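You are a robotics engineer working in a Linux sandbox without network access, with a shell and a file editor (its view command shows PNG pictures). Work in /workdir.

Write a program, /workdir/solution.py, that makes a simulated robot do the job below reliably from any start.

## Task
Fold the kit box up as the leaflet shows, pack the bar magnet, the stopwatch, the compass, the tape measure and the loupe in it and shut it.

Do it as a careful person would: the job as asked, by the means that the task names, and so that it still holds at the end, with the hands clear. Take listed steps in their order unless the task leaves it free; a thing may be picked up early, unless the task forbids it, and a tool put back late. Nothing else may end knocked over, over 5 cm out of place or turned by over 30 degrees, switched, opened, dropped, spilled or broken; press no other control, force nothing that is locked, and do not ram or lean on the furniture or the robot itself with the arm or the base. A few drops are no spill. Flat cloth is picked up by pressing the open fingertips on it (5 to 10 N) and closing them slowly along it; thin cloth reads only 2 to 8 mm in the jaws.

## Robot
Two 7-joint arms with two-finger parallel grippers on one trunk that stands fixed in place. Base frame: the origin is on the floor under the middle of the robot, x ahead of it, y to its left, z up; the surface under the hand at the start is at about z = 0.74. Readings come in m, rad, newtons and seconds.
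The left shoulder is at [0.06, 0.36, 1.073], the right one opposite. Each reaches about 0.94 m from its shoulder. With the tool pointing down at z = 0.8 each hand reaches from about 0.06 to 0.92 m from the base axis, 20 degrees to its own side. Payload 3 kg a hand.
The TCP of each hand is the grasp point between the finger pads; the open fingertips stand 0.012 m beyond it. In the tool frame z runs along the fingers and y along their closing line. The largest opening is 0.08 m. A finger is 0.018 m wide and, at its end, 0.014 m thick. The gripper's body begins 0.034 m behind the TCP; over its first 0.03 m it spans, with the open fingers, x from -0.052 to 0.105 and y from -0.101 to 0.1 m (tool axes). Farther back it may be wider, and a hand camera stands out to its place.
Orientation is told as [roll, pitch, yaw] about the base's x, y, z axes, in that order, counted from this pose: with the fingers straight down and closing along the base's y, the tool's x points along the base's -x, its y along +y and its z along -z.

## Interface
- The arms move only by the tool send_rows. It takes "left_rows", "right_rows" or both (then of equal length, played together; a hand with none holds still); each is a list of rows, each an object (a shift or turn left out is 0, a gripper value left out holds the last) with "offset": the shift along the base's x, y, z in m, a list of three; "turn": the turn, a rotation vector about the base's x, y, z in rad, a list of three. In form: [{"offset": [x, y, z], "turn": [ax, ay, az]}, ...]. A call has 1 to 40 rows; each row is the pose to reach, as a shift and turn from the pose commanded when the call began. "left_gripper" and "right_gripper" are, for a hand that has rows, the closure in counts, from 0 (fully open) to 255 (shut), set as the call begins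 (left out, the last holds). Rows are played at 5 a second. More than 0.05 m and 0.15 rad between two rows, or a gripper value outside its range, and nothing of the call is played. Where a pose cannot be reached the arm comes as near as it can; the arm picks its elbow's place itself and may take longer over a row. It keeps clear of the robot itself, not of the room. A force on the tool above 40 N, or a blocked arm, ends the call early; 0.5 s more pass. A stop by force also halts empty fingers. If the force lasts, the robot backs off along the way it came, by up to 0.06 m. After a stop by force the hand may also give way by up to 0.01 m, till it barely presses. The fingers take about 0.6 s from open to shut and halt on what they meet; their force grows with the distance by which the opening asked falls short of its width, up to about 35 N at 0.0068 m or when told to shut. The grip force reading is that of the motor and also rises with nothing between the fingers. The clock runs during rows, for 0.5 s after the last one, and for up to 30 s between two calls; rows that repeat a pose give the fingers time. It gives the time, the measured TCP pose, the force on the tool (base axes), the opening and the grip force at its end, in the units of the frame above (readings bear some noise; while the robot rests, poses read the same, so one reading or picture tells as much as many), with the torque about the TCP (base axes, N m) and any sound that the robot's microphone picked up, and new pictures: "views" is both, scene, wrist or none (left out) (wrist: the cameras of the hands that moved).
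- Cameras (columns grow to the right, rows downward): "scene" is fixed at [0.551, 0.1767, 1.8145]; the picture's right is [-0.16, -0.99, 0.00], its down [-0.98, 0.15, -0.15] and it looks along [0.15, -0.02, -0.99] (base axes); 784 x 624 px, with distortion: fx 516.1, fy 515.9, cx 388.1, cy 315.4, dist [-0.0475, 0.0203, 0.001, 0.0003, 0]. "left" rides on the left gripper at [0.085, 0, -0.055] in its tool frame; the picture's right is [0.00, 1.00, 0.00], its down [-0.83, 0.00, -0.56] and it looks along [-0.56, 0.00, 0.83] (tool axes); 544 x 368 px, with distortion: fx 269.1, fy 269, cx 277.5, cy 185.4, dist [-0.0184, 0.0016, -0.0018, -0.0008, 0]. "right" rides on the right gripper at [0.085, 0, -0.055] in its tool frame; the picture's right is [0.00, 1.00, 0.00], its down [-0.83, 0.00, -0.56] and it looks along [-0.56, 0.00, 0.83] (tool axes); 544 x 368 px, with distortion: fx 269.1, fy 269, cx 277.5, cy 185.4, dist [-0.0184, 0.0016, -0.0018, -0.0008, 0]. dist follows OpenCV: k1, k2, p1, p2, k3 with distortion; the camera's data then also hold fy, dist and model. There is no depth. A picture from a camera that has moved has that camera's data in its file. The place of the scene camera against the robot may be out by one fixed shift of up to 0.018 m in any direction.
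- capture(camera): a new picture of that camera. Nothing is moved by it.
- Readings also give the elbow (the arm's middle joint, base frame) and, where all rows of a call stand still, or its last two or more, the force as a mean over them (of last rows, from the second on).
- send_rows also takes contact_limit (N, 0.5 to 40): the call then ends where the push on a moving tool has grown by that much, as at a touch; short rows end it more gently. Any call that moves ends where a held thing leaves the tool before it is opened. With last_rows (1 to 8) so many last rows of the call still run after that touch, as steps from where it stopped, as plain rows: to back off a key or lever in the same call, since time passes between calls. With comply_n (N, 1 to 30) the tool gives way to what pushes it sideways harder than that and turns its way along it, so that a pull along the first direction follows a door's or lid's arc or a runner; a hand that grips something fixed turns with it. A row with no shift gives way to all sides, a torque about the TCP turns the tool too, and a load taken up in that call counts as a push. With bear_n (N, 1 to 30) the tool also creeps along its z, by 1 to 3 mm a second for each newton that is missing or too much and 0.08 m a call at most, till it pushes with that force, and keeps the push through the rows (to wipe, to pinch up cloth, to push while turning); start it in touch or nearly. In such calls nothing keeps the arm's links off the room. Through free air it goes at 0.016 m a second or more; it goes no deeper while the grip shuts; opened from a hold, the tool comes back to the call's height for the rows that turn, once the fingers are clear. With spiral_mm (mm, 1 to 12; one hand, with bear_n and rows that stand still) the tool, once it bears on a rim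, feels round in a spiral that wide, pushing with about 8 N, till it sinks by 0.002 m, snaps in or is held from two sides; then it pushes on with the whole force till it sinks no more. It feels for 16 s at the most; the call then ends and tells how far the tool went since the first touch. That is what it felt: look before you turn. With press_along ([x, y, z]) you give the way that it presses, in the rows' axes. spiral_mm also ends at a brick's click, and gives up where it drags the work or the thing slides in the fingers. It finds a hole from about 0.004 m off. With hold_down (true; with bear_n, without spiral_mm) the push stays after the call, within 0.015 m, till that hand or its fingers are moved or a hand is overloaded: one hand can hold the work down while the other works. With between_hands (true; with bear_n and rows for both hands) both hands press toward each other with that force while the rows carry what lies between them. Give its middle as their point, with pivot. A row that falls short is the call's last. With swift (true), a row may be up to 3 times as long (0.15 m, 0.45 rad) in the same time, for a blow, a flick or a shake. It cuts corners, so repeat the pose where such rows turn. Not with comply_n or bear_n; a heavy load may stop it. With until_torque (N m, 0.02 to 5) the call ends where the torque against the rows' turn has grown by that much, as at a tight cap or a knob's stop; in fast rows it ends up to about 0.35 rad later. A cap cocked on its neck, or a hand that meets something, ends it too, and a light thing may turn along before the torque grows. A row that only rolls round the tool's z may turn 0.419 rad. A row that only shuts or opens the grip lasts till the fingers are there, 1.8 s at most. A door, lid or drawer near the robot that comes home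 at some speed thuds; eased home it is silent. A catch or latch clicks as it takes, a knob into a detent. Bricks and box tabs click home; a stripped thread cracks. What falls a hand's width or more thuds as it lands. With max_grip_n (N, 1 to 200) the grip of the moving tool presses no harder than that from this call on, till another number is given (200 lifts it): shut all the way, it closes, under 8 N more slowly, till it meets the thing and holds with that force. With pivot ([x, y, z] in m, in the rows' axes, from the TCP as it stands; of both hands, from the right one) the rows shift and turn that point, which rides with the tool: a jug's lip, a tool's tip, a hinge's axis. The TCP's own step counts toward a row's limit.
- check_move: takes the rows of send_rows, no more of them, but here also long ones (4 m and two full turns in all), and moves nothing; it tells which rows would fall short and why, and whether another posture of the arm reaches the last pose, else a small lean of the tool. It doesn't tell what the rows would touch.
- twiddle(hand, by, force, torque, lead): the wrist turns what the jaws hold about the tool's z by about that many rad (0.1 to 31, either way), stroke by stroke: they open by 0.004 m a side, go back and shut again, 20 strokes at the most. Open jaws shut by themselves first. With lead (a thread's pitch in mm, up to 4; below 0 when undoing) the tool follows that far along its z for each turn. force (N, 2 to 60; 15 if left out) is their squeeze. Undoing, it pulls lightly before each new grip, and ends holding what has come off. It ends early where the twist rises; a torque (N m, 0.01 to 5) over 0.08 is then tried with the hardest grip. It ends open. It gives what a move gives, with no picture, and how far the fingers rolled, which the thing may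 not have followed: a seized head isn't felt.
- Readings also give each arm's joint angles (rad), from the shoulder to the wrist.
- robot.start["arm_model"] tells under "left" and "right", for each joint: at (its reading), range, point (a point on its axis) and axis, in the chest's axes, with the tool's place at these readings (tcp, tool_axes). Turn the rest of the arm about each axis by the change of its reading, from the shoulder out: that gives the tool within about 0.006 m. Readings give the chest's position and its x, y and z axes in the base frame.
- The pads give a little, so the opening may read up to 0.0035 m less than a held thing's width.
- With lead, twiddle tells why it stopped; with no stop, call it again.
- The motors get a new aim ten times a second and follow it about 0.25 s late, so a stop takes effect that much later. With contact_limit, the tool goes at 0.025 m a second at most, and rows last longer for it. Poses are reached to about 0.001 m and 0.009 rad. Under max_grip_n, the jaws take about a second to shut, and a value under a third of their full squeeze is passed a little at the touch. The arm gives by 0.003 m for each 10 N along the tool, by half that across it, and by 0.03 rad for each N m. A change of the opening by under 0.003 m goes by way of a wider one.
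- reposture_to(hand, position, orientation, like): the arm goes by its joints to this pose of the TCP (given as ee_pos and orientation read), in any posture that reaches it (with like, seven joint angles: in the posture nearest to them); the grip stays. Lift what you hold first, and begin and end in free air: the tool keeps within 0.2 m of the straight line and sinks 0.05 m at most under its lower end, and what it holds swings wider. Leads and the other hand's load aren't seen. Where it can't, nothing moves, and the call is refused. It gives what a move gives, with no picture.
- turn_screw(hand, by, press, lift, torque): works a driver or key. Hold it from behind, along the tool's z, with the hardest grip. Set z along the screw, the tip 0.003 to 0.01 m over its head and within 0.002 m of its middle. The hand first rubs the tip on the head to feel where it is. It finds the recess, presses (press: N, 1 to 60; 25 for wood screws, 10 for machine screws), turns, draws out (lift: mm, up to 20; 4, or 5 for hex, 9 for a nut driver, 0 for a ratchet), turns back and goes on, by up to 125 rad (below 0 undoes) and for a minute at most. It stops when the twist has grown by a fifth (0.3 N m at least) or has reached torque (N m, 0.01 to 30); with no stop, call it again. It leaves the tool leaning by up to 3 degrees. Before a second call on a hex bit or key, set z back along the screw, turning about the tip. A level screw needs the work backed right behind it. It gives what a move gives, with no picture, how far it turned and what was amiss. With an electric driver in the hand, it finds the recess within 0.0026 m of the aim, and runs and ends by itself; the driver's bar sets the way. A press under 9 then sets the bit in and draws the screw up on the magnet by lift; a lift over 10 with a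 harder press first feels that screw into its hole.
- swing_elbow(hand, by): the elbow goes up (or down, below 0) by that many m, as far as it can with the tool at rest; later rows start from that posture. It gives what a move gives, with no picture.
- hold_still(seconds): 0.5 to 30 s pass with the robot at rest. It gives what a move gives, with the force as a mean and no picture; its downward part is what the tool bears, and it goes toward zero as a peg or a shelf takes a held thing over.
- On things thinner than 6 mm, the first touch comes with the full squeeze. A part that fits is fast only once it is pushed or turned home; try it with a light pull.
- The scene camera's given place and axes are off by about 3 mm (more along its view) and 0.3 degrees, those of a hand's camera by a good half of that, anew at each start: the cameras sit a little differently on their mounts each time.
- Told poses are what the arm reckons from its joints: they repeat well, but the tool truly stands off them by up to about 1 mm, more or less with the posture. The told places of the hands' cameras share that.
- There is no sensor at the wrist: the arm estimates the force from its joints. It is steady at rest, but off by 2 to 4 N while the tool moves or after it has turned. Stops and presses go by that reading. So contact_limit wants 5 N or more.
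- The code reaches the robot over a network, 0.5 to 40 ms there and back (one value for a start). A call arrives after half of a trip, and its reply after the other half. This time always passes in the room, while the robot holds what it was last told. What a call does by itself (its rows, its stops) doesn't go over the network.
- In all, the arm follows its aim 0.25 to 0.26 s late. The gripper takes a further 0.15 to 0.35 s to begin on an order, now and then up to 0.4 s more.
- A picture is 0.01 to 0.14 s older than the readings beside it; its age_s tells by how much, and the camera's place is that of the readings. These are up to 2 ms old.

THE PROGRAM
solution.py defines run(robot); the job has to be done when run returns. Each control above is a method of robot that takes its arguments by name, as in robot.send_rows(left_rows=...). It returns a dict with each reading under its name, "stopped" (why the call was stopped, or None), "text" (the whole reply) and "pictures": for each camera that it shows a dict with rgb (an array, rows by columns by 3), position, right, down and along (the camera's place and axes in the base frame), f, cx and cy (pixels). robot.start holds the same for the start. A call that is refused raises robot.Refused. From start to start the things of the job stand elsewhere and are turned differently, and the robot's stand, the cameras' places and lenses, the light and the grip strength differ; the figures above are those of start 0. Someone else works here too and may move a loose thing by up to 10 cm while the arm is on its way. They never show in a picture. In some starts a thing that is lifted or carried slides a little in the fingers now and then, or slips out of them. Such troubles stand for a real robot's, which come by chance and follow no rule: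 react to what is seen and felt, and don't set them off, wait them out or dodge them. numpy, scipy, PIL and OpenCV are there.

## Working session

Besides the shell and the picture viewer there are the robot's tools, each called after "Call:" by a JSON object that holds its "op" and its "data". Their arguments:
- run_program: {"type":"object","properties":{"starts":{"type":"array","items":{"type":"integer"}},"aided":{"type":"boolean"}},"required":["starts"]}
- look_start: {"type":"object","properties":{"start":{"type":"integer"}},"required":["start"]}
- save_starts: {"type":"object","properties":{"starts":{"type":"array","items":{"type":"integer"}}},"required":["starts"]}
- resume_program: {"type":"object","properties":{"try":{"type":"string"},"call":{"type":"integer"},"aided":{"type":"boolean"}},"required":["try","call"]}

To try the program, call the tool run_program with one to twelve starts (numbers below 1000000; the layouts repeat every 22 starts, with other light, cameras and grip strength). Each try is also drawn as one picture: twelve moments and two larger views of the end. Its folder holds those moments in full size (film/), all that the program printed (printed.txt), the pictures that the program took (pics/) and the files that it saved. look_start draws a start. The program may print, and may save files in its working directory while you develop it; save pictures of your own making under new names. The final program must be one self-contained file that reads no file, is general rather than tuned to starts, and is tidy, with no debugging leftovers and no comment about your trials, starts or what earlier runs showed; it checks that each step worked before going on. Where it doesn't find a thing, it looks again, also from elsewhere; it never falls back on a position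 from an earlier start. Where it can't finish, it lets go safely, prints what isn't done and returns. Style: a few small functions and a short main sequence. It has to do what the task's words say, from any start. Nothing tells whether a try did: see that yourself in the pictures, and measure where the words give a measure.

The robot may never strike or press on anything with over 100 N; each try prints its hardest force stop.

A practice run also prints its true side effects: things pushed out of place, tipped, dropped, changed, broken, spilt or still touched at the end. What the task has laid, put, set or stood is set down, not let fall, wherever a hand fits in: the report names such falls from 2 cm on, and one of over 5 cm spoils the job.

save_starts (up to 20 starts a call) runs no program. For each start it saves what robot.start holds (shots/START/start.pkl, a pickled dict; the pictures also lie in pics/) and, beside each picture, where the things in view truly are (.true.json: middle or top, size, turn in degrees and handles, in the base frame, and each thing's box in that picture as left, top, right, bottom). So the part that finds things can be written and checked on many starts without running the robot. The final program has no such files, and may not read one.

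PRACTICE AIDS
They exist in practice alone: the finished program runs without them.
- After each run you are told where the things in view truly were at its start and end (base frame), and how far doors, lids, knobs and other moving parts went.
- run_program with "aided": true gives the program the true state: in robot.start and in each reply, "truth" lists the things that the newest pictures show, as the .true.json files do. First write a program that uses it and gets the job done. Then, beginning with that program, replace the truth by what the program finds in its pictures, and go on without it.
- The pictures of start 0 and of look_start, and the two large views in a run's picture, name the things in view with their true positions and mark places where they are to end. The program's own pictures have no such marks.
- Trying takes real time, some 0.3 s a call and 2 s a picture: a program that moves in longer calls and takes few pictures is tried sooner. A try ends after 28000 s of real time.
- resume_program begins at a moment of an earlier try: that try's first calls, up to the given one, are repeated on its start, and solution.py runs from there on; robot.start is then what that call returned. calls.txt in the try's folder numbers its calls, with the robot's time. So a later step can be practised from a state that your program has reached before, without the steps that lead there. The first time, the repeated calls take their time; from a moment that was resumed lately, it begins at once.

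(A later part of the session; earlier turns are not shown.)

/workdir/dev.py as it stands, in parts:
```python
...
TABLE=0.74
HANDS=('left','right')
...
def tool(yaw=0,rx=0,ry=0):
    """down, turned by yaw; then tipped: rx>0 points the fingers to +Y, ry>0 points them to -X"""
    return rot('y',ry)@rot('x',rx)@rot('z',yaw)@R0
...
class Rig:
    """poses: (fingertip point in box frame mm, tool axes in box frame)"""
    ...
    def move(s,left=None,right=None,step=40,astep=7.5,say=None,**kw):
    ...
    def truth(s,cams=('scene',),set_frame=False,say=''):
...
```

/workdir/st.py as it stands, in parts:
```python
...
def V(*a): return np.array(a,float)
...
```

```bash
cd /workdir
cat > e1.py <<'EOF'
import pickle
def run(robot):
    g=Rig(robot); g.o=V(0,0,TABLE); data=[]
    def shot(tag,hands):
        for h in hands:
            o=robot.capture(camera=h); data.append((tag,h,o['pictures'][h],g.last[h+'_ee_pos'],g.last[h+'_orientation'],o.get('truth')))
    g.move(left=(V(590,250,340),tool()),right=(V(590,-250,340),tool()),say='survey'); shot('survey',HANDS)
    print(g.last['left_joint angles'],g.last['right_joint angles'])
    T=dict(g.truth(('scene','left','right')))
    b=V(*T['kit box']['centre'])*1000
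    g.move(left=(V(b[0],b[1]+130,220),tool(ry=15)),right=(V(b[0],b[1]-250,220),tool(ry=15)),say='blank'); shot('blank',HANDS)
    for a,c in (('compass','loupe'),('bar magnet',None),('tape measure','stopwatch')):
        mv={}
        for h,n in (('left',a),('right',c)):
            if n and n in T:
                p=V(*T[n]['centre'])*1000; far=np.hypot(p[0]-60,abs(p[1])-360)>785
                R=tool(-90 if h=='left' else 90,ry=-22*far)
                mv[h]=(V(p[0],p[1],10)-R[:,2]*65,R)
        g.move(**{h:[(p+(0,0,60),R),(p,R)] for h,(p,R) in mv.items()},say=a); shot(a,list(mv))
    T2=g.truth(('scene','left','right'))
    print({n:np.round((V(*T2[n]['centre'])-T[n]['centre'])*1000) for n in T2 if n in T and np.linalg.norm(V(*T2[n]['centre'])-T[n]['centre'])>0.003})
    pickle.dump(data,open('data.pkl','wb'))
EOF
cat dev.py st.py e1.py > solution.py
```

```text
(no output)
```

Call:
{"op": "run_program", "data": {"starts": [101,102,103,104,105,106,107,108], "aided": true}}

```text
start 101: the program crashed; ended at 12 s after 20 calls; force stops 0; side effects: none; picture: runs/035_start101/film.png
truly, at the start (base frame, m): kit box middle [0.722, 0.06, 0.741], turned 164.0 degrees; bar magnet middle [0.772, 0.343, 0.748], turned -95.0 degrees; kit box inside top [0.721, 0.058, 0.743], turned 164.0 degrees; stopwatch middle [0.926, -0.273, 0.748], turned -68.0 degrees; compass middle [0.657, 0.292, 0.748], turned -59.0 degrees; tape measure middle [0.837, 0.272, 0.749], turned -98.0 degrees; loupe middle [0.804, -0.294, 0.751], turned -47.0 degrees; kit box lid flap middle [0.637, -0.235, 0.741], turned to 0.0 degrees (shut 90.0, open 0.0); kit box right lid wing middle [0.565, -0.117, 0.741], turned to 0.0 degrees (shut 90.0, open 0.0); kit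 box lid middle [0.664, -0.142, 0.741], turned to 0.0 degrees (shut 90.0, open 0.0); kit box right front ear middle [0.644, 0.194, 0.741], turned to -0.0 degrees (shut 90.0, open 0.0); kit box left lid wing middle [0.761, -0.173, 0.741], turned to 0.0 degrees (shut 90.0, open 0.0); kit box right side middle [0.614, 0.091, 0.741], turned to -0.0 degrees (shut 90.0, open 0.0); kit box back wall middle [0.692, -0.044, 0.741], turned to -0.0 degrees (shut 90.0, open 0.0); kit box right back ear middle [0.585, -0.012, 0.742], turned to 0.0 degrees (shut 90.0, open 0.0); kit box inner wall middle [0.767, 0.218, 0.741], turned to 0.0 degrees (shut 90.0, open 0.0)
truly, at the end (base frame, m): kit box middle [0.722, 0.06, 0.741], turned 164.0 degrees; bar magnet middle [0.772, 0.343, 0.748], turned -95.0 degrees; kit box inside top [0.721, 0.058, 0.743], turned 164.0 degrees; stopwatch middle [0.926, -0.273, 0.748], turned -68.0 degrees; compass middle [0.657, 0.292, 0.748], turned -59.0 degrees; tape measure middle [0.837, 0.272, 0.749], turned -98.0 degrees; loupe middle [0.804, -0.294, 0.751], turned -47.0 degrees; kit box inner wall middle [0.767, 0.218, 0.741], turned to 0.0 degrees (shut 90.0, open 0.0); kit box wall top middle [0.759, 0.19, 0.741], turned to 0.0 degrees (shut 90.0, open 0.0); kit box front wall middle [0.751, 0.163, 0.741], turned to 0.0 degrees (shut 90.0, open 0.0); kit box left front ear middle [0.859, 0.132, 0.741], turned to -0.0 degrees (shut 90.0, open 0.0); kit box left lid wing middle [0.761, -0.173, 0.741], turned to 0.0 degrees (shut 90.0, open 0.0); box leaflet middle [0.978, 0.109, 0.873], turned -90.0 degrees; kit box right front ear middle [0.644, 0.194, 0.741], turned to -0.0 degrees (shut 90.0, open 0.0); kit box left back ear middle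 [0.8, -0.074, 0.742], turned to 0.0 degrees (shut 90.0, open 0.0); kit box left side middle [0.83, 0.029, 0.741], turned to -0.0 degrees (shut 90.0, open 0.0)
truly, parts that move: kit box lid flap turns from 90 (shut) to 0 (open) degrees: 0 at the start, 0 to 0 on the way, 0 at the end; kit box right lid wing turns from 90 (shut) to 0 (open) degrees: 0 at the start, 0 to 0 on the way, 0 at the end; kit box lid turns from 90 (shut) to 0 (open) degrees: 0 at the start, 0 to 0 on the way, 0 at the end; kit box right front ear turns from 90 (shut) to 0 (open) degrees: -0 at the start, -0 to -0 on the way, -0 at the end; kit box left lid wing turns from 90 (shut) to 0 (open) degrees: 0 at the start, 0 to 0 on the way, 0 at the end; kit box right side turns from 90 (shut) to 0 (open) degrees: -0 at the start, -0 to -0 on the way, -0 at the end; kit box back wall turns from 90 (shut) to 0 (open) degrees: -0 at the start, -0 to -0 on the way, -0 at the end; kit box right back ear turns from 90 (shut) to 0 (open) degrees: 0 at the start, 0 to 0 on the way, 0 at the end
1 survey: l [590.4 249.6 340.3] F[ 1.1 -0.4 -0.1] g80.0 e0.34 | r [ 589.9 -250.   339.7] F[-0.1  0.3  2.1] g80.0 e-0.35
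[0.079, -0.031, 0.126, 2.051, 0.003, 1.126, 0.208] [0.134, -0.035, 0.068, 2.056, 0.003, 1.121, 0.201]
   T  box [0.722, 0.06, 0.741] yaw -16.0 tilt 0 
5 blank: l [722.6 189.9 220.9] F[-0.2 -0.2 -1.3] g80.0 e0.31 | r [ 721.5 -190.4  219.5] F[ 0.5 -0.3  0. ] g80.0 e-0.31
6 compass: l [657.3 292.3  75.2] F[ 3.8  1.5 -3.5] g80.0 e0.38 | r [ 803.5 -294.2   74.9] F[ 0.5 -2.8  3.8] g80.0 e-0.37
7 bar magnet: l [772.3 343.   75.4] F[ 2.4  0.2 -2.2] g80.0 e0.39
8 tape measure: l [837.4 271.9  75.3] F[ 2.1  0.6 -0.9] g80.0 e0.35 | r [ 901.9 -273.6   70.2] F[ 0.7 -1.2  2.9] g80.0 e-0.35
   T  box [0.722, 0.06, 0.741] yaw -16.0 tilt 0 
Traceback (most recent call last):
  File "solution.py", line 311, in run
    print({n:np.round((V(*T2[n]['centre'])-T[n]['centre'])*1000) for n in T2 if n in T and np.linalg.norm(V(*T2[n]['centre'])-T[n]['centre'])>0.003})
                                                                                                             ~~~~~^^^^^^^^^^
KeyError: 'centre'

start 102: the program ran to its end; ended at 11 s after 20 calls; force stops 0; side effects: none; picture: runs/035_start102/film.png
truly, at the start (base frame, m): kit box middle [0.715, 0.043, 0.741], turned 166.0 degrees; bar magnet middle [0.743, 0.312, 0.748], turned -83.0 degrees; kit box inside top [0.714, 0.041, 0.743], turned 166.0 degrees; stopwatch middle [0.829, -0.318, 0.748], turned -116.0 degrees; compass middle [0.575, 0.291, 0.748], turned -84.0 degrees; tape measure middle [0.806, 0.347, 0.749], turned -59.0 degrees; loupe middle [0.737, -0.326, 0.751], turned -77.0 degrees; kit box right front ear middle [0.631, 0.174, 0.741], turned to -0.0 degrees (shut 90.0, open 0.0); kit box lid middle [0.665, -0.16, 0.741], turned to 0.0 degrees (shut 90.0, open 0.0); kit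 box right lid wing middle [0.565, -0.139, 0.741], turned to 0.0 degrees (shut 90.0, open 0.0); kit box lid flap middle [0.641, -0.255, 0.741], turned to 0.0 degrees (shut 90.0, open 0.0); kit box back wall middle [0.689, -0.061, 0.741], turned to -0.0 degrees (shut 90.0, open 0.0); kit box right back ear middle [0.58, -0.034, 0.741], turned to 0.0 degrees (shut 90.0, open 0.0); kit box right side middle [0.606, 0.07, 0.741], turned to 0.0 degrees (shut 90.0, open 0.0); kit box left lid wing middle [0.763, -0.188, 0.741], turned to 0.0 degrees (shut 90.0, open 0.0); kit box inner wall middle [0.754, 0.203, 0.741], turned to -0.0 degrees (shut 90.0, open 0.0)
truly, at the end (base frame, m): kit box middle [0.715, 0.043, 0.741], turned 166.0 degrees; bar magnet middle [0.743, 0.312, 0.748], turned -83.0 degrees; stopwatch middle [0.829, -0.318, 0.748], turned -116.0 degrees; compass middle [0.575, 0.291, 0.748], turned -84.0 degrees; tape measure middle [0.806, 0.347, 0.749], turned -59.0 degrees; loupe middle [0.737, -0.326, 0.751], turned -77.0 degrees; kit box left lid wing middle [0.763, -0.188, 0.741], turned to 0.0 degrees (shut 90.0, open 0.0); kit box inner wall middle [0.754, 0.203, 0.741], turned to -0.0 degrees (shut 90.0, open 0.0); kit box wall top middle [0.747, 0.175, 0.741], turned to -0.0 degrees (shut 90.0, open 0.0); kit box lid flap middle [0.641, -0.255, 0.741], turned to 0.0 degrees (shut 90.0, open 0.0); kit box front wall middle [0.74, 0.147, 0.741], turned to -0.0 degrees (shut 90.0, open 0.0); kit box lid middle [0.665, -0.16, 0.741], turned to 0.0 degrees (shut 90.0, open 0.0); kit box left front ear middle [0.849, 0.121, 0.741], turned to -0.0 degrees (shut 90.0, open 0.0); kit box left back ear middle [0.798, -0.087, 0.741], turned to 0.0 degrees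 (shut 90.0, open 0.0); kit box right front ear middle [0.631, 0.174, 0.741], turned to -0.0 degrees (shut 90.0, open 0.0); kit box back wall middle [0.689, -0.061, 0.741], turned to -0.0 degrees (shut 90.0, open 0.0)
truly, parts that move: kit box right front ear turns from 90 (shut) to 0 (open) degrees: -0 at the start, -0 to -0 on the way, -0 at the end; kit box lid turns from 90 (shut) to 0 (open) degrees: 0 at the start, 0 to 0 on the way, 0 at the end; kit box right lid wing turns from 90 (shut) to 0 (open) degrees: 0 at the start, 0 to 0 on the way, 0 at the end; kit box lid flap turns from 90 (shut) to 0 (open) degrees: 0 at the start, 0 to 0 on the way, 0 at the end; kit box back wall turns from 90 (shut) to 0 (open) degrees: -0 at the start, -0 to -0 on the way, -0 at the end; kit box right back ear turns from 90 (shut) to 0 (open) degrees: 0 at the start, 0 to 0 on the way, 0 at the end; kit box right side turns from 90 (shut) to 0 (open) degrees: 0 at the start, 0 to 0 on the way, 0 at the end; kit box left lid wing turns from 90 (shut) to 0 (open) degrees: 0 at the start, 0 to 0 on the way, 0 at the end
1 survey: l [590.1 250.3 340. ] F[-1.4 -0.3  0.2] g80.0 e0.35 | r [ 589.8 -249.8  339.9] F[ 3.1 -0.1  1.9] g80.0 e-0.35
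[0.113, -0.035, 0.089, 2.056, 0.003, 1.121, 0.202] [0.166, -0.035, 0.038, 2.056, 0.002, 1.121, 0.204]
   T  box [0.715, 0.043, 0.741] yaw -14.0 tilt 0 
5 blank: l [714.7 173.2 220.4] F[-0.2  0.4  2.1] g80.0 e0.30 | r [ 715.4 -205.9  221.8] F[1.5 0.8 0.9] g80.0 e-0.31
6 compass: l [574.5 292.   75.1] F[ 2.2 -0.5  2. ] g80.0 e0.37 | r [ 737.1 -326.2   75.6] F[ 2.3 -0.6 -1.9] g80.0 e-0.38
7 bar magnet: l [742.9 312.9  74.4] F[ 2.9 -0.1 -0.3] g80.0 e0.38
8 tape measure: l [805.7 346.9  74.9] F[ 1.8 -0.2  1.3] g80.0 e0.38 | r [ 828.8 -317.8   74.7] F[ 3.7  0.6 -1.7] g80.0 e-0.37
   T  box [0.715, 0.043, 0.741] yaw -14.0 tilt 0 
{}

start 103: the program crashed; ended at 13 s after 20 calls; force stops 0; side effects: none; picture: runs/035_start103/film.png
truly, at the start (base frame, m): kit box middle [0.697, 0.048, 0.741], turned -166.0 degrees; bar magnet middle [0.762, 0.311, 0.748], turned -95.0 degrees; kit box inside top [0.697, 0.046, 0.743], turned -166.0 degrees; stopwatch middle [0.889, -0.308, 0.748], turned -67.0 degrees; compass middle [0.619, 0.285, 0.748], turned -97.0 degrees; tape measure middle [0.837, 0.272, 0.749], turned -95.0 degrees; loupe middle [0.579, -0.339, 0.751], turned -85.0 degrees; kit box right lid wing middle [0.651, -0.183, 0.741], turned to 0.0 degrees (shut 90.0, open 0.0); kit box inner wall middle [0.657, 0.207, 0.741], turned to -0.0 degrees (shut 90.0, open 0.0); kit box right back ear middle [0.615, -0.083, 0.741], turned to 0.0 degrees (shut 90.0, open 0.0); kit box wall top middle [0.664, 0.18, 0.741], turned to -0.0 degrees (shut 90.0, open 0.0); kit box lid middle [0.749, -0.155, 0.741], turned to 0.0 degrees (shut 90.0, open 0.0); kit box right front ear middle [0.562, 0.125, 0.741], turned to -0.0 degrees (shut 90.0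, open 0.0); kit box back wall middle [0.723, -0.056, 0.741], turned to -0.0 degrees (shut 90.0, open 0.0); kit box front wall middle [0.671, 0.152, 0.741], turned to -0.0 degrees (shut 90.0, open 0.0); kit box lid flap middle [0.773, -0.249, 0.741], turned to 0.0 degrees (shut 90.0, open 0.0)
truly, at the end (base frame, m): kit box middle [0.697, 0.048, 0.741], turned -166.0 degrees; bar magnet middle [0.762, 0.311, 0.748], turned -95.0 degrees; kit box inside top [0.697, 0.046, 0.743], turned -166.0 degrees; stopwatch middle [0.889, -0.308, 0.748], turned -67.0 degrees; compass middle [0.619, 0.285, 0.748], turned -97.0 degrees; tape measure middle [0.837, 0.272, 0.749], turned -95.0 degrees; loupe middle [0.579, -0.339, 0.751], turned -85.0 degrees; kit box lid flap middle [0.773, -0.249, 0.741], turned to 0.0 degrees (shut 90.0, open 0.0); kit box left front ear middle [0.779, 0.18, 0.741], turned to -0.0 degrees (shut 90.0, open 0.0); kit box left lid wing middle [0.848, -0.133, 0.741], turned to 0.0 degrees (shut 90.0, open 0.0); kit box lid middle [0.749, -0.155, 0.741], turned to 0.0 degrees (shut 90.0, open 0.0); kit box inner wall middle [0.657, 0.207, 0.741], turned to -0.0 degrees (shut 90.0, open 0.0); kit box wall top middle [0.664, 0.18, 0.741], turned to -0.0 degrees (shut 90.0, open 0.0); kit box left side middle [0.806, 0.076, 0.741], turned to 0.0 degrees (shut 90.0, open 0.0); kit box front wall middle [0.671, 0.152, 0.741], turned to -0.0 degrees (shut 90.0, open 0.0); kit box right lid wing middle [0.651, -0.183, 0.741], turned to 0.0 degrees (shut 90.0, open 0.0)
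truly, parts that move: kit box right lid wing turns from 90 (shut) to 0 (open) degrees: 0 at the start, 0 to 0 on the way, 0 at the end; kit box inner wall turns from 90 (shut) to 0 (open) degrees: -0 at the start, -0 to -0 on the way, -0 at the end; kit box right back ear turns from 90 (shut) to 0 (open) degrees: 0 at the start, 0 to 0 on the way, 0 at the end; kit box wall top turns from 90 (shut) to 0 (open) degrees: -0 at the start, -0 to -0 on the way, -0 at the end; kit box lid turns from 90 (shut) to 0 (open) degrees: 0 at the start, 0 to 0 on the way, 0 at the end; kit box right front ear turns from 90 (shut) to 0 (open) degrees: -0 at the start, -0 to -0 on the way, -0 at the end; kit box back wall turns from 90 (shut) to 0 (open) degrees: -0 at the start, -0 to -0 on the way, -0 at the end; kit box front wall turns from 90 (shut) to 0 (open) degrees: -0 at the start, -0 to -0 on the way, -0 at the end
1 survey: l [590.7 250.1 339.4] F[ 2.2  0.9 -0.4] g80.0 e0.35 | r [ 589.5 -250.3  339.2] F[ 0.2 -1.   1.6] g80.0 e-0.34
[0.133, -0.033, 0.072, 2.054, 0.002, 1.121, 0.204] [0.173, -0.037, 0.031, 2.061, 0.003, 1.117, 0.202]
   T  box [0.697, 0.048, 0.741] yaw 14.2 tilt 0 
5 blank: l [696.6 178.2 221. ] F[1.  1.  0.9] g80.0 e0.31 | r [ 697.6 -201.9  221. ] F[-0.1 -0.2 -0.1] g80.0 e-0.31
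6 compass: l [618.6 285.   75. ] F[ 4.2 -0.8 -2.6] g80.0 e0.37 | r [ 578.4 -338.6   74.9] F[-2.4 -1.1 -1.1] g80.0 e-0.37
7 bar magnet: l [762.4 310.6  75.3] F[ 2.9 -0.1 -2.7] g80.0 e0.37
8 tape measure: l [837.3 272.1  75.7] F[ 2.2  0.5 -0.6] g80.0 e0.34 | r [ 864.4 -308.3   70.9] F[-2.5 -0.6  0. ] g80.0 e-0.36
   T  box [0.697, 0.048, 0.741] yaw 14.2 tilt 0 
Traceback (most recent call last):
  File "solution.py", line 311, in run
    print({n:np.round((V(*T2[n]['centre'])-T[n]['centre'])*1000) for n in T2 if n in T and np.linalg.norm(V(*T2[n]['centre'])-T[n]['centre'])>0.003})
                                                                                                             ~~~~~^^^^^^^^^^
KeyError: 'centre'

start 104: the program crashed; ended at 11 s after 20 calls; force stops 0; side effects: none; picture: runs/035_start104/film.png
truly, at the start (base frame, m): kit box middle [0.723, 0.027, 0.741], turned 174.0 degrees; bar magnet middle [0.744, 0.363, 0.748], turned -55.0 degrees; kit box inside top [0.723, 0.026, 0.743], turned 174.0 degrees; stopwatch middle [0.825, -0.283, 0.748], turned -65.0 degrees; compass middle [0.747, 0.272, 0.748], turned -97.0 degrees; tape measure middle [0.872, 0.227, 0.749], turned -91.0 degrees; loupe middle [0.748, -0.375, 0.751], turned -86.0 degrees; kit box right lid wing middle [0.598, -0.173, 0.741], turned to 0.0 degrees (shut 90.0, open 0.0); kit box right front ear middle [0.624, 0.147, 0.741], turned to -0.0 degrees (shut 90.0, open 0.0); kit box right back ear middle [0.599, -0.066, 0.741], turned to 0.0 degrees (shut 90.0, open 0.0); kit box lid middle [0.699, -0.181, 0.741], turned to 0.0 degrees (shut 90.0, open 0.0); kit box right side middle [0.611, 0.04, 0.741], turned to 0.0 degrees (shut 90.0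, open 0.0); kit box inner wall middle [0.741, 0.191, 0.741], turned to -0.0 degrees (shut 90.0, open 0.0); kit box wall top middle [0.738, 0.163, 0.741], turned to -0.0 degrees (shut 90.0, open 0.0); kit box lid flap middle [0.688, -0.278, 0.741], turned to 0.0 degrees (shut 90.0, open 0.0); kit box back wall middle [0.711, -0.079, 0.741], turned to -0.0 degrees (shut 90.0, open 0.0)
truly, at the end (base frame, m): kit box middle [0.723, 0.027, 0.741], turned 174.0 degrees; bar magnet middle [0.744, 0.363, 0.748], turned -55.0 degrees; kit box inside top [0.723, 0.026, 0.743], turned 174.0 degrees; stopwatch middle [0.825, -0.283, 0.748], turned -65.0 degrees; compass middle [0.747, 0.272, 0.748], turned -97.0 degrees; tape measure middle [0.872, 0.227, 0.749], turned -91.0 degrees; loupe middle [0.748, -0.375, 0.751], turned -86.0 degrees; kit box left lid wing middle [0.8, -0.195, 0.741], turned to 0.0 degrees (shut 90.0, open 0.0); kit box left front ear middle [0.846, 0.121, 0.741], turned to -0.0 degrees (shut 90.0, open 0.0); kit box inner wall middle [0.741, 0.191, 0.741], turned to -0.0 degrees (shut 90.0, open 0.0); kit box wall top middle [0.738, 0.163, 0.741], turned to -0.0 degrees (shut 90.0, open 0.0); kit box lid flap middle [0.688, -0.278, 0.741], turned to 0.0 degrees (shut 90.0, open 0.0); kit box front wall middle [0.735, 0.134, 0.741], turned to -0.0 degrees (shut 90.0, open 0.0); kit box lid middle [0.699, -0.181, 0.741], turned to 0.0 degrees (shut 90.0, open 0.0); kit box left back ear middle [0.822, -0.091, 0.741], turned to 0.0 degrees (shut 90.0, open 0.0); kit box left side middle [0.834, 0.015, 0.741], turned to 0.0 degrees (shut 90.0, open 0.0)
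truly, parts that move: kit box right lid wing turns from 90 (shut) to 0 (open) degrees: 0 at the start, 0 to 0 on the way, 0 at the end; kit box right front ear turns from 90 (shut) to 0 (open) degrees: -0 at the start, -0 to -0 on the way, -0 at the end; kit box right back ear turns from 90 (shut) to 0 (open) degrees: 0 at the start, 0 to 0 on the way, 0 at the end; kit box lid turns from 90 (shut) to 0 (open) degrees: 0 at the start, 0 to 0 on the way, 0 at the end; kit box right side turns from 90 (shut) to 0 (open) degrees: 0 at the start, 0 to 0 on the way, 0 at the end; kit box inner wall turns from 90 (shut) to 0 (open) degrees: -0 at the start, -0 to -0 on the way, -0 at the end; kit box wall top turns from 90 (shut) to 0 (open) degrees: -0 at the start, -0 to -0 on the way, -0 at the end; kit box lid flap turns from 90 (shut) to 0 (open) degrees: 0 at the start, 0 to 0 on the way, 0 at the end
1 survey: l [589.5 250.3 340.3] F[ 1.6 -0.6  1.6] g80.1 e0.35 | r [ 589.8 -250.   340.3] F[-0.9 -1.  -0.5] g80.1 e-0.35
[0.157, -0.037, 0.045, 2.056, 0.003, 1.121, 0.202] [0.216, -0.035, -0.012, 2.054, 0.002, 1.122, 0.202]
   T  box [0.723, 0.027, 0.741] yaw -6.4 tilt 0 
5 blank: l [722.6 155.7 222. ] F[ 1.7 -0.4  4.8] g80.1 e0.29 | r [ 722.4 -222.8  221.8] F[0.  0.1 0.9] g80.1 e-0.31
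6 compass: l [747.2 271.9  74.7] F[ 2.7 -6.3  1.3] g80.1 e0.37 | r [ 748.5 -375.    74.7] F[ 0.4 -0.3  2.4] g80.1 e-0.40
7 bar magnet: l [743.7 362.8  75.8] F[ 2.1 -7.8  3.7] g80.1 e0.40
8 tape measure: l [847.3 226.7  70.5] F[ 3.8 -7.   3.4] g80.1 e0.33 | r [ 825.1 -282.8   74.8] F[-0.3  0.   1.4] g80.1 e-0.35
   T  box [0.723, 0.027, 0.741] yaw -6.4 tilt 0 
Traceback (most recent call last):
  File "solution.py", line 311, in run
    print({n:np.round((V(*T2[n]['centre'])-T[n]['centre'])*1000) for n in T2 if n in T and np.linalg.norm(V(*T2[n]['centre'])-T[n]['centre'])>0.003})
                                                                                                             ~~~~~^^^^^^^^^^
KeyError: 'centre'

start 105: the program crashed; ended at 13 s after 20 calls; force stops 0; side effects: none; picture: runs/035_start105/film.png
truly, at the start (base frame, m): kit box middle [0.683, 0.035, 0.741], turned 172.0 degrees; bar magnet middle [0.771, 0.315, 0.748], turned -97.0 degrees; kit box inside top [0.683, 0.033, 0.743], turned 172.0 degrees; stopwatch middle [0.829, -0.348, 0.748], turned -84.0 degrees; compass middle [0.577, 0.261, 0.748], turned -95.0 degrees; tape measure middle [0.855, 0.278, 0.749], turned -110.0 degrees; loupe middle [0.743, -0.379, 0.751], turned -97.0 degrees; kit box right lid wing middle [0.552, -0.162, 0.741], turned to 0.0 degrees (shut 90.0, open 0.0); kit box lid middle [0.654, -0.173, 0.741], turned to 0.0 degrees (shut 90.0, open 0.0); kit box lid flap middle [0.64, -0.269, 0.741], turned to 0.0 degrees (shut 90.0, open 0.0); kit box right back ear middle [0.557, -0.055, 0.741], turned to 0.0 degrees (shut 90.0, open 0.0); kit box back wall middle [0.668, -0.072, 0.741], turned to -0.0 degrees (shut 90.0, open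 0.0); kit box left lid wing middle [0.754, -0.19, 0.741], turned to 0.0 degrees (shut 90.0, open 0.0); kit box left back ear middle [0.779, -0.087, 0.741], turned to 0.0 degrees (shut 90.0, open 0.0); kit box right side middle [0.572, 0.05, 0.741], turned to 0.0 degrees (shut 90.0, open 0.0); kit box right front ear middle [0.587, 0.157, 0.741], turned to -0.0 degrees (shut 90.0, open 0.0)
truly, at the end (base frame, m): kit box middle [0.683, 0.035, 0.741], turned 172.0 degrees; bar magnet middle [0.771, 0.315, 0.748], turned -97.0 degrees; kit box inside top [0.683, 0.033, 0.743], turned 172.0 degrees; stopwatch middle [0.829, -0.348, 0.748], turned -84.0 degrees; tape measure middle [0.855, 0.278, 0.749], turned -110.0 degrees; loupe middle [0.743, -0.379, 0.751], turned -97.0 degrees; kit box inner wall middle [0.706, 0.198, 0.741], turned to -0.0 degrees (shut 90.0, open 0.0); kit box left front ear middle [0.809, 0.125, 0.741], turned to -0.0 degrees (shut 90.0, open 0.0); kit box wall top middle [0.702, 0.169, 0.741], turned to -0.0 degrees (shut 90.0, open 0.0); kit box left lid wing middle [0.754, -0.19, 0.741], turned to 0.0 degrees (shut 90.0, open 0.0); kit box front wall middle [0.698, 0.141, 0.741], turned to -0.0 degrees (shut 90.0, open 0.0); kit box lid flap middle [0.64, -0.269, 0.741], turned to 0.0 degrees (shut 90.0, open 0.0); kit box lid middle [0.654, -0.173, 0.741], turned to 0.0 degrees (shut 90.0, open 0.0); kit box left side middle [0.794, 0.019, 0.741], turned to 0.0 degrees (shut 90.0, open 0.0); kit box left back ear middle [0.779, -0.087, 0.741], turned to 0.0 degrees (shut 90.0, open 0.0); kit box back wall middle [0.668, -0.072, 0.741], turned to -0.0 degrees (shut 90.0, open 0.0)
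truly, parts that move: kit box right lid wing turns from 90 (shut) to 0 (open) degrees: 0 at the start, 0 to 0 on the way, 0 at the end; kit box lid turns from 90 (shut) to 0 (open) degrees: 0 at the start, 0 to 0 on the way, 0 at the end; kit box lid flap turns from 90 (shut) to 0 (open) degrees: 0 at the start, 0 to 0 on the way, 0 at the end; kit box right back ear turns from 90 (shut) to 0 (open) degrees: 0 at the start, 0 to 0 on the way, 0 at the end; kit box back wall turns from 90 (shut) to 0 (open) degrees: -0 at the start, -0 to -0 on the way, -0 at the end; kit box left lid wing turns from 90 (shut) to 0 (open) degrees: 0 at the start, 0 to 0 on the way, 0 at the end; kit box left back ear turns from 90 (shut) to 0 (open) degrees: 0 at the start, 0 to 0 on the way, 0 at the end; kit box right side turns from 90 (shut) to 0 (open) degrees: 0 at the start, 0 to 0 on the way, 0 at the end
1 survey: l [590.7 250.3 339.6] F[0.  0.1 0.3] g80.0 e0.34 | r [ 589.2 -250.   339.8] F[-0.4  0.3 -0.2] g80.0 e-0.34
[0.169, -0.031, 0.033, 2.051, 0.002, 1.124, 0.202] [0.175, -0.035, 0.031, 2.056, 0.002, 1.121, 0.204]
   T  box [0.683, 0.035, 0.741] yaw -8.0 tilt 0 
5 blank: l [682.9 165.2 220.9] F[-1.4  0.2 -1.8] g80.0 e0.30 | r [ 682.7 -215.4  220.9] F[-2.8  0.6  1.6] g80.0 e-0.32
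6 compass: l [576.6 261.1  74.8] F[-4.5  3.  -3.1] g80.0 e0.35 | r [ 742.2 -378.9   76.3] F[2.6 2.7 4.7] g80.0 e-0.40
7 bar magnet: l [771.5 315.6  75.2] F[-5.   1.9 -2.4] g80.0 e0.37
8 tape measure: l [830.6 278.4  70.5] F[-4.6  2.7 -2.2] g80.0 e0.35 | r [ 828.9 -347.8   74.9] F[-0.4  2.5  3.9] g80.0 e-0.38
   T  box [0.683, 0.035, 0.741] yaw -8.0 tilt 0 
Traceback (most recent call last):
  File "solution.py", line 311, in run
    print({n:np.round((V(*T2[n]['centre'])-T[n]['centre'])*1000) for n in T2 if n in T and np.linalg.norm(V(*T2[n]['centre'])-T[n]['centre'])>0.003})
                                                                                                             ~~~~~^^^^^^^^^^
KeyError: 'centre'

start 106: the program crashed; ended at 12 s after 20 calls; force stops 0; side effects: none; picture: runs/035_start106/film.png
truly, at the start (base frame, m): kit box middle [0.711, 0.022, 0.741], turned 173.0 degrees; bar magnet middle [0.743, 0.346, 0.748], turned -88.0 degrees; kit box inside top [0.71, 0.02, 0.743], turned 173.0 degrees; stopwatch middle [0.847, -0.346, 0.748], turned -75.0 degrees; compass middle [0.633, 0.263, 0.748], turned -82.0 degrees; tape measure middle [0.844, 0.313, 0.749], turned -67.0 degrees; loupe middle [0.757, -0.364, 0.751], turned -62.0 degrees; kit box right front ear middle [0.613, 0.143, 0.741], turned to -0.0 degrees (shut 90.0, open 0.0); kit box inner wall middle [0.731, 0.185, 0.741], turned to -0.0 degrees (shut 90.0, open 0.0); kit box wall top middle [0.728, 0.157, 0.741], turned to -0.0 degrees (shut 90.0, open 0.0); kit box front wall middle [0.724, 0.128, 0.741], turned to -0.0 degrees (shut 90.0, open 0.0); kit box right side middle [0.599, 0.036, 0.741], turned to 0.0 degrees (shut 90.0, open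 0.0); kit box left front ear middle [0.835, 0.114, 0.741], turned to -0.0 degrees (shut 90.0, open 0.0); small sleeve middle [0.82, -0.675, 0.77], turned -90.0 degrees; small sleeve middle [0.815, -0.78, 0.77], turned -90.0 degrees; kit box right back ear middle [0.586, -0.07, 0.741], turned to 0.0 degrees (shut 90.0, open 0.0)
truly, at the end (base frame, m): kit box middle [0.711, 0.022, 0.741], turned 173.0 degrees; bar magnet middle [0.743, 0.346, 0.748], turned -88.0 degrees; kit box inside top [0.71, 0.02, 0.743], turned 173.0 degrees; stopwatch middle [0.847, -0.346, 0.748], turned -75.0 degrees; compass middle [0.633, 0.263, 0.748], turned -82.0 degrees; tape measure middle [0.844, 0.313, 0.749], turned -67.0 degrees; loupe middle [0.757, -0.364, 0.751], turned -62.0 degrees; kit box left lid wing middle [0.784, -0.202, 0.741], turned to 0.0 degrees (shut 90.0, open 0.0); kit box inner wall middle [0.731, 0.185, 0.741], turned to -0.0 degrees (shut 90.0, open 0.0); kit box lid flap middle [0.672, -0.282, 0.741], turned to 0.0 degrees (shut 90.0, open 0.0); kit box wall top middle [0.728, 0.157, 0.741], turned to -0.0 degrees (shut 90.0, open 0.0); kit box left front ear middle [0.835, 0.114, 0.741], turned to -0.0 degrees (shut 90.0, open 0.0); kit box front wall middle [0.724, 0.128, 0.741], turned to -0.0 degrees (shut 90.0, open 0.0); kit box lid middle [0.684, -0.186, 0.741], turned to 0.0 degrees (shut 90.0, open 0.0); kit box left back ear middle [0.808, -0.098, 0.741], turned to 0.0 degrees (shut 90.0, open 0.0); kit box right front ear middle [0.613, 0.143, 0.741], turned to -0.0 degrees (shut 90.0, open 0.0)
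truly, parts that move: kit box right front ear turns from 90 (shut) to 0 (open) degrees: -0 at the start, -0 to -0 on the way, -0 at the end; kit box inner wall turns from 90 (shut) to 0 (open) degrees: -0 at the start, -0 to -0 on the way, -0 at the end; kit box wall top turns from 90 (shut) to 0 (open) degrees: -0 at the start, -0 to -0 on the way, -0 at the end; kit box front wall turns from 90 (shut) to 0 (open) degrees: -0 at the start, -0 to -0 on the way, -0 at the end; kit box right side turns from 90 (shut) to 0 (open) degrees: 0 at the start, 0 to 0 on the way, 0 at the end; kit box left front ear turns from 90 (shut) to 0 (open) degrees: -0 at the start, -0 to -0 on the way, -0 at the end; kit box right back ear turns from 90 (shut) to 0 (open) degrees: 0 at the start, 0 to 0 on the way, 0 at the end; kit box right lid wing turns from 90 (shut) to 0 (open) degrees: 0 at the start, 0 to 0 on the way, 0 at the end
1 survey: l [590.6 250.  340. ] F[ 0.8 -0.1  0.2] g80.1 e0.34 | r [ 589.8 -249.8  339.5] F[-1.4 -2.7 -2.3] g80.1 e-0.34
[0.129, -0.033, 0.075, 2.054, 0.002, 1.121, 0.202] [-0.194, -0.037, 0.396, 2.056, 0.01, 1.121, 0.199]
   T  box [0.711, 0.022, 0.741] yaw -7.4 tilt 0 
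5 blank: l [710.8 151.8 220. ] F[ 1.2  0.7 -1.1] g80.1 e0.30 | r [ 711.7 -227.7  219.8] F[ 0.1  0.1 -1. ] g80.1 e-0.35
6 compass: l [633.6 263.1  75. ] F[ 1.1  1.9 -2.7] g80.1 e0.36 | r [ 756.9 -363.8   75. ] F[ 2.  -2.2 -2.6] g80.1 e-0.44
7 bar magnet: l [743.2 345.9  75.9] F[ 1.4  2.2 -1.4] g80.1 e0.39
8 tape measure: l [819.5 312.6  69.7] F[ 2.   2.4 -2.7] g80.1 e0.37 | r [ 822.8 -346.2   69.9] F[ 0.9 -3.2 -1.5] g80.1 e-0.43
   T  box [0.711, 0.022, 0.741] yaw -7.4 tilt 0 
Traceback (most recent call last):
  File "solution.py", line 311, in run
    print({n:np.round((V(*T2[n]['centre'])-T[n]['centre'])*1000) for n in T2 if n in T and np.linalg.norm(V(*T2[n]['centre'])-T[n]['centre'])>0.003})
                                                                                                             ~~~~~^^^^^^^^^^
KeyError: 'centre'

start 107: the program crashed; ended at 12 s after 20 calls; force stops 0; side effects: none; picture: runs/035_start107/film.png
truly, at the start (base frame, m): kit box middle [0.701, 0.079, 0.741], turned -177.0 degrees; bar magnet middle [0.74, 0.335, 0.748], turned -92.0 degrees; kit box inside top [0.701, 0.077, 0.743], turned -177.0 degrees; stopwatch middle [0.914, -0.317, 0.748], turned -137.0 degrees; compass middle [0.656, 0.316, 0.748], turned -112.0 degrees; tape measure middle [0.809, 0.278, 0.749], turned -73.0 degrees; loupe middle [0.598, -0.346, 0.751], turned -89.0 degrees; kit box right lid wing middle [0.612, -0.139, 0.741], turned to 0.0 degrees (shut 90.0, open 0.0); kit box right back ear middle [0.595, -0.034, 0.741], turned to 0.0 degrees (shut 90.0, open 0.0); kit box lid middle [0.713, -0.13, 0.741], turned to 0.0 degrees (shut 90.0, open 0.0); kit box right side middle [0.589, 0.072, 0.741], turned to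 0.0 degrees (shut 90.0, open 0.0); kit box lid flap middle [0.719, -0.227, 0.741], turned to 0.0 degrees (shut 90.0, open 0.0); kit box back wall middle [0.707, -0.028, 0.741], turned to -0.0 degrees (shut 90.0, open 0.0); kit box right front ear middle [0.582, 0.18, 0.741], turned to -0.0 degrees (shut 90.0, open 0.0); kit box left lid wing middle [0.815, -0.127, 0.741], turned to 0.0 degrees (shut 90.0, open 0.0); kit box wall top middle [0.692, 0.215, 0.741], turned to -0.0 degrees (shut 90.0, open 0.0)
truly, at the end (base frame, m): kit box middle [0.701, 0.079, 0.741], turned -177.0 degrees; bar magnet middle [0.74, 0.335, 0.748], turned -92.0 degrees; kit box inside top [0.701, 0.077, 0.743], turned -177.0 degrees; stopwatch middle [0.914, -0.317, 0.748], turned -137.0 degrees; compass middle [0.656, 0.316, 0.748], turned -112.0 degrees; tape measure middle [0.809, 0.278, 0.749], turned -73.0 degrees; kit box left front ear middle [0.806, 0.193, 0.741], turned to -0.0 degrees (shut 90.0, open 0.0); kit box inner wall middle [0.691, 0.243, 0.741], turned to -0.0 degrees (shut 90.0, open 0.0); kit box wall top middle [0.692, 0.215, 0.741], turned to -0.0 degrees (shut 90.0, open 0.0); kit box front wall middle [0.694, 0.186, 0.741], turned to -0.0 degrees (shut 90.0, open 0.0); kit box lid flap middle [0.719, -0.227, 0.741], turned to 0.0 degrees (shut 90.0, open 0.0); kit box left side middle [0.813, 0.086, 0.741], turned to 0.0 degrees (shut 90.0, open 0.0); kit box left lid wing middle [0.815, -0.127, 0.741], turned to 0.0 degrees (shut 90.0, open 0.0); kit box right front ear middle [0.582, 0.18, 0.741], turned to -0.0 degrees (shut 90.0, open 0.0); kit box lid middle [0.713, -0.13, 0.741], turned to 0.0 degrees (shut 90.0, open 0.0); kit box left back ear middle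 [0.819, -0.021, 0.741], turned to 0.0 degrees (shut 90.0, open 0.0)
truly, parts that move: kit box right lid wing turns from 90 (shut) to 0 (open) degrees: 0 at the start, 0 to 0 on the way, 0 at the end; kit box right back ear turns from 90 (shut) to 0 (open) degrees: 0 at the start, 0 to 0 on the way, 0 at the end; kit box lid turns from 90 (shut) to 0 (open) degrees: 0 at the start, 0 to 0 on the way, 0 at the end; kit box right side turns from 90 (shut) to 0 (open) degrees: 0 at the start, 0 to 0 on the way, 0 at the end; kit box lid flap turns from 90 (shut) to 0 (open) degrees: 0 at the start, 0 to 0 on the way, 0 at the end; kit box back wall turns from 90 (shut) to 0 (open) degrees: -0 at the start, -0 to -0 on the way, -0 at the end; kit box right front ear turns from 90 (shut) to 0 (open) degrees: -0 at the start, -0 to -0 on the way, -0 at the end; kit box left lid wing turns from 90 (shut) to 0 (open) degrees: 0 at the start, 0 to 0 on the way, 0 at the end
1 survey: l [590.  250.  339.7] F[-0.9 -0.6  1.4] g80.0 e0.35 | r [ 590.2 -250.7  340.1] F[-0.1  2.8 -1.4] g80.0 e-0.35
[0.131, -0.033, 0.072, 2.053, 0.003, 1.124, 0.202] [0.255, -0.033, -0.051, 2.054, 0.0, 1.122, 0.202]
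   T  box [0.701, 0.079, 0.741] yaw 3.4 tilt 0 
5 blank: l [700.5 209.2 219.9] F[-0.9 -1.4  0. ] g80.0 e0.32 | r [ 700.8 -171.2  219.9] F[-0.1  0.4  0.2] g80.0 e-0.29
6 compass: l [656.5 315.9  74.8] F[-2.9  2.1  1.8] g80.0 e0.38 | r [ 598.4 -346.5   74.1] F[ 0.6 -3.2 -2.5] g80.0 e-0.37
7 bar magnet: l [739.9 335.5  74. ] F[-2.6  1.6  1.3] g80.0 e0.39
8 tape measure: l [809.1 277.6  75.3] F[-3.1  0.9 -0.4] g80.0 e0.35 | r [ 890.1 -316.7   70.3] F[ 0.5 -3.3 -2.5] g80.0 e-0.35
   T  box [0.701, 0.079, 0.741] yaw 3.4 tilt 0 
Traceback (most recent call last):
  File "solution.py", line 311, in run
    print({n:np.round((V(*T2[n]['centre'])-T[n]['centre'])*1000) for n in T2 if n in T and np.linalg.norm(V(*T2[n]['centre'])-T[n]['centre'])>0.003})
                                                                                                             ~~~~~^^^^^^^^^^
KeyError: 'centre'

start 108: the program crashed; ended at 13 s after 20 calls; force stops 0; side effects: none; picture: runs/035_start108/film.png
truly, at the start (base frame, m): kit box middle [0.707, 0.058, 0.741], turned -172.0 degrees; bar magnet middle [0.771, 0.351, 0.748], turned -81.0 degrees; kit box inside top [0.707, 0.056, 0.743], turned -172.0 degrees; stopwatch middle [0.885, -0.347, 0.748], turned -85.0 degrees; compass middle [0.563, 0.272, 0.748], turned -89.0 degrees; tape measure middle [0.825, 0.31, 0.749], turned -90.0 degrees; loupe middle [0.705, -0.367, 0.751], turned -36.0 degrees; kit box inner wall middle [0.685, 0.221, 0.741], turned to -0.0 degrees (shut 90.0, open 0.0); kit box right front ear middle [0.581, 0.149, 0.741], turned to -0.0 degrees (shut 90.0, open 0.0); kit box wall top middle [0.689, 0.192, 0.741], turned to -0.0 degrees (shut 90.0, open 0.0); kit box front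 wall middle [0.692, 0.164, 0.741], turned to -0.0 degrees (shut 90.0, open 0.0); kit box right lid wing middle [0.635, -0.167, 0.741], turned to 0.0 degrees (shut 90.0, open 0.0); kit box right back ear middle [0.61, -0.063, 0.741], turned to 0.0 degrees (shut 90.0, open 0.0); kit box right side middle [0.596, 0.042, 0.741], turned to 0.0 degrees (shut 90.0, open 0.0); kit box left front ear middle [0.803, 0.179, 0.741], turned to -0.0 degrees (shut 90.0, open 0.0); kit box lid middle [0.735, -0.15, 0.741], turned to 0.0 degrees (shut 90.0, open 0.0)
truly, at the end (base frame, m): kit box middle [0.707, 0.058, 0.741], turned -172.0 degrees; bar magnet middle [0.771, 0.351, 0.748], turned -81.0 degrees; kit box inside top [0.707, 0.056, 0.743], turned -172.0 degrees; stopwatch middle [0.885, -0.347, 0.748], turned -85.0 degrees; tape measure middle [0.825, 0.31, 0.749], turned -90.0 degrees; loupe middle [0.705, -0.367, 0.751], turned -36.0 degrees; kit box left front ear middle [0.803, 0.179, 0.741], turned to -0.0 degrees (shut 90.0, open 0.0); kit box lid flap middle [0.748, -0.246, 0.741], turned to 0.0 degrees (shut 90.0, open 0.0); kit box inner wall middle [0.685, 0.221, 0.741], turned to -0.0 degrees (shut 90.0, open 0.0); kit box wall top middle [0.689, 0.192, 0.741], turned to -0.0 degrees (shut 90.0, open 0.0); kit box front wall middle [0.692, 0.164, 0.741], turned to -0.0 degrees (shut 90.0, open 0.0); kit box left lid wing middle [0.836, -0.139, 0.741], turned to 0.0 degrees (shut 90.0, open 0.0); kit box lid middle [0.735, -0.15, 0.741], turned to 0.0 degrees (shut 90.0, open 0.0); box leaflet middle [1.012, 0.134, 0.873], turned -101.0 degrees; kit box left side middle [0.818, 0.073, 0.741], turned to 0.0 degrees (shut 90.0, open 0.0); kit box right lid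 wing middle [0.635, -0.167, 0.741], turned to 0.0 degrees (shut 90.0, open 0.0)
truly, parts that move: kit box inner wall turns from 90 (shut) to 0 (open) degrees: -0 at the start, -0 to -0 on the way, -0 at the end; kit box right front ear turns from 90 (shut) to 0 (open) degrees: -0 at the start, -0 to -0 on the way, -0 at the end; kit box wall top turns from 90 (shut) to 0 (open) degrees: -0 at the start, -0 to -0 on the way, -0 at the end; kit box front wall turns from 90 (shut) to 0 (open) degrees: -0 at the start, -0 to -0 on the way, -0 at the end; kit box right lid wing turns from 90 (shut) to 0 (open) degrees: 0 at the start, 0 to 0 on the way, 0 at the end; kit box right back ear turns from 90 (shut) to 0 (open) degrees: 0 at the start, 0 to 0 on the way, 0 at the end; kit box right side turns from 90 (shut) to 0 (open) degrees: 0 at the start, 0 to 0 on the way, 0 at the end; kit box left front ear turns from 90 (shut) to 0 (open) degrees: -0 at the start, -0 to -0 on the way, -0 at the end
1 survey: l [589.7 250.3 339.9] F[-0.4  0.4 -1.6] g80.1 e0.34 | r [ 589.8 -250.2  339.4] F[-0.9  0.3  0.2] g80.1 e-0.35
[0.127, -0.035, 0.077, 2.056, 0.002, 1.121, 0.204] [0.227, -0.033, -0.024, 2.056, 0.002, 1.121, 0.201]
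   T  box [0.707, 0.058, 0.741] yaw 7.6 tilt 0 
5 blank: l [706.5 188.1 220.5] F[0.4 1.2 0.6] g80.1 e0.31 | r [ 706.4 -192.4  220.9] F[-1.   0.8  0.2] g80.1 e-0.30
6 compass: l [562.8 272.4  75.8] F[-1.2 -0.6  0.1] g80.1 e0.36 | r [ 704.3 -367.3   75.4] F[-0.2 -1.   2.1] g80.1 e-0.39
7 bar magnet: l [771.  351.5  75.6] F[0.2 2.4 2.8] g80.1 e0.39
8 tape measure: l [825.1 310.2  75.9] F[ 0.9  0.1 -0.3] g80.1 e0.36 | r [ 861.4 -347.8   69.9] F[ 0.1 -0.8  2.9] g80.1 e-0.38
   T  box [0.707, 0.058, 0.741] yaw 7.6 tilt 0 
Traceback (most recent call last):
  File "solution.py", line 311, in run
    print({n:np.round((V(*T2[n]['centre'])-T[n]['centre'])*1000) for n in T2 if n in T and np.linalg.norm(V(*T2[n]['centre'])-T[n]['centre'])>0.003})
                                                                                                             ~~~~~^^^^^^^^^^
KeyError: 'centre'
```

```bash
cd /workdir; ls runs/035_start101/pics | tr '\n' ' '; cat runs/035_start101/pics/*left.json | head -c 600; python3 - <<'EOF'
import cv2,numpy as np,glob
rows=[]
for s in (101,103,105,106):
    fs=sorted(glob.glob(f'runs/035_start{s}/pics/*.png')); fs=[f for f in fs if 'scene' not in f]
    print([f[-13:] for f in fs]); 
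    rows.append(np.hstack([cv2.imread(f)[90:300,170:390] for f in fs[8:13]]))
cv2.imwrite('tmp/s.png',cv2.resize(np.vstack(rows),None,fx=1.3,fy=1.3,interpolation=cv2.INTER_CUBIC))
EOF
```

```text
000_left.json 000_left.png 000_right.json 000_right.png 000_scene.json 000_scene.png 002_left.json 002_left.png 003_right.json 003_right.png 004_scene.json 004_scene.png 005_left.json 005_left.png 006_right.json 006_right.png 008_left.json 008_left.png 009_right.json 009_right.png 012_left.json 012_left.png 013_right.json 013_right.png 015_left.json 015_left.png 017_left.json 017_left.png 018_right.json 018_right.png 019_scene.json 019_scene.png 020_left.json 020_left.png 021_right.json 021_right.png {"position": [0.4368, 0.3038, 1.056], "right": [-0.0039, 1.0, 0.0013], "down": [0.8282, 0.0025, 0.5604], "along": [0.5604, 0.0033, -0.8282], "f": 269.1, "cx": 277.5, "cy": 185.4, "fy": 269.0, "dist": [-0.0184, 0.0016, -0.0018, -0.0008, 0], "model": "radial", "age_s": 0.026}{"position": [0.5052, 0.2488, 1.1469], "right": [-0.0037, 1.0, 0.0029], "down": [0.8289, 0.0013, 0.5593], "along": [0.5593, 0.0045, -0.8289], "f": 269.1, "cx": 277.5, "cy": 185.4, "fy": 269.0, "dist": [-0.0184, 0.0016, -0.0018, -0.0008, 0], "model": "radial", "age_s": 0.025}{"position": [0.5052, 0.2487, 1.1468], "right": [-0['/000_left.png', '000_right.png', '/002_left.png', '003_right.png', '/005_left.png', '006_right.png', '/008_left.png', '009_right.png', '/012_left.png', '013_right.png', '/015_left.png', '/017_left.png', '018_right.png', '/020_left.png', '021_right.png']
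['/000_left.png', '000_right.png', '/002_left.png', '003_right.png', '/005_left.png', '006_right.png', '/008_left.png', '009_right.png', '/012_left.png', '013_right.png', '/015_left.png', '/017_left.png', '018_right.png', '/020_left.png', '021_right.png']
['/000_left.png', '000_right.png', '/002_left.png', '003_right.png', '/005_left.png', '006_right.png', '/008_left.png', '009_right.png', '/012_left.png', '013_right.png', '/015_left.png', '/017_left.png', '018_right.png', '/020_left.png', '021_right.png']
['/000_left.png', '000_right.png', '/002_left.png', '003_right.png', '/005_left.png', '006_right.png', '/008_left.png', '009_right.png', '/012_left.png', '013_right.png', '/015_left.png', '/017_left.png', '018_right.png', '/020_left.png', '021_right.png']
```

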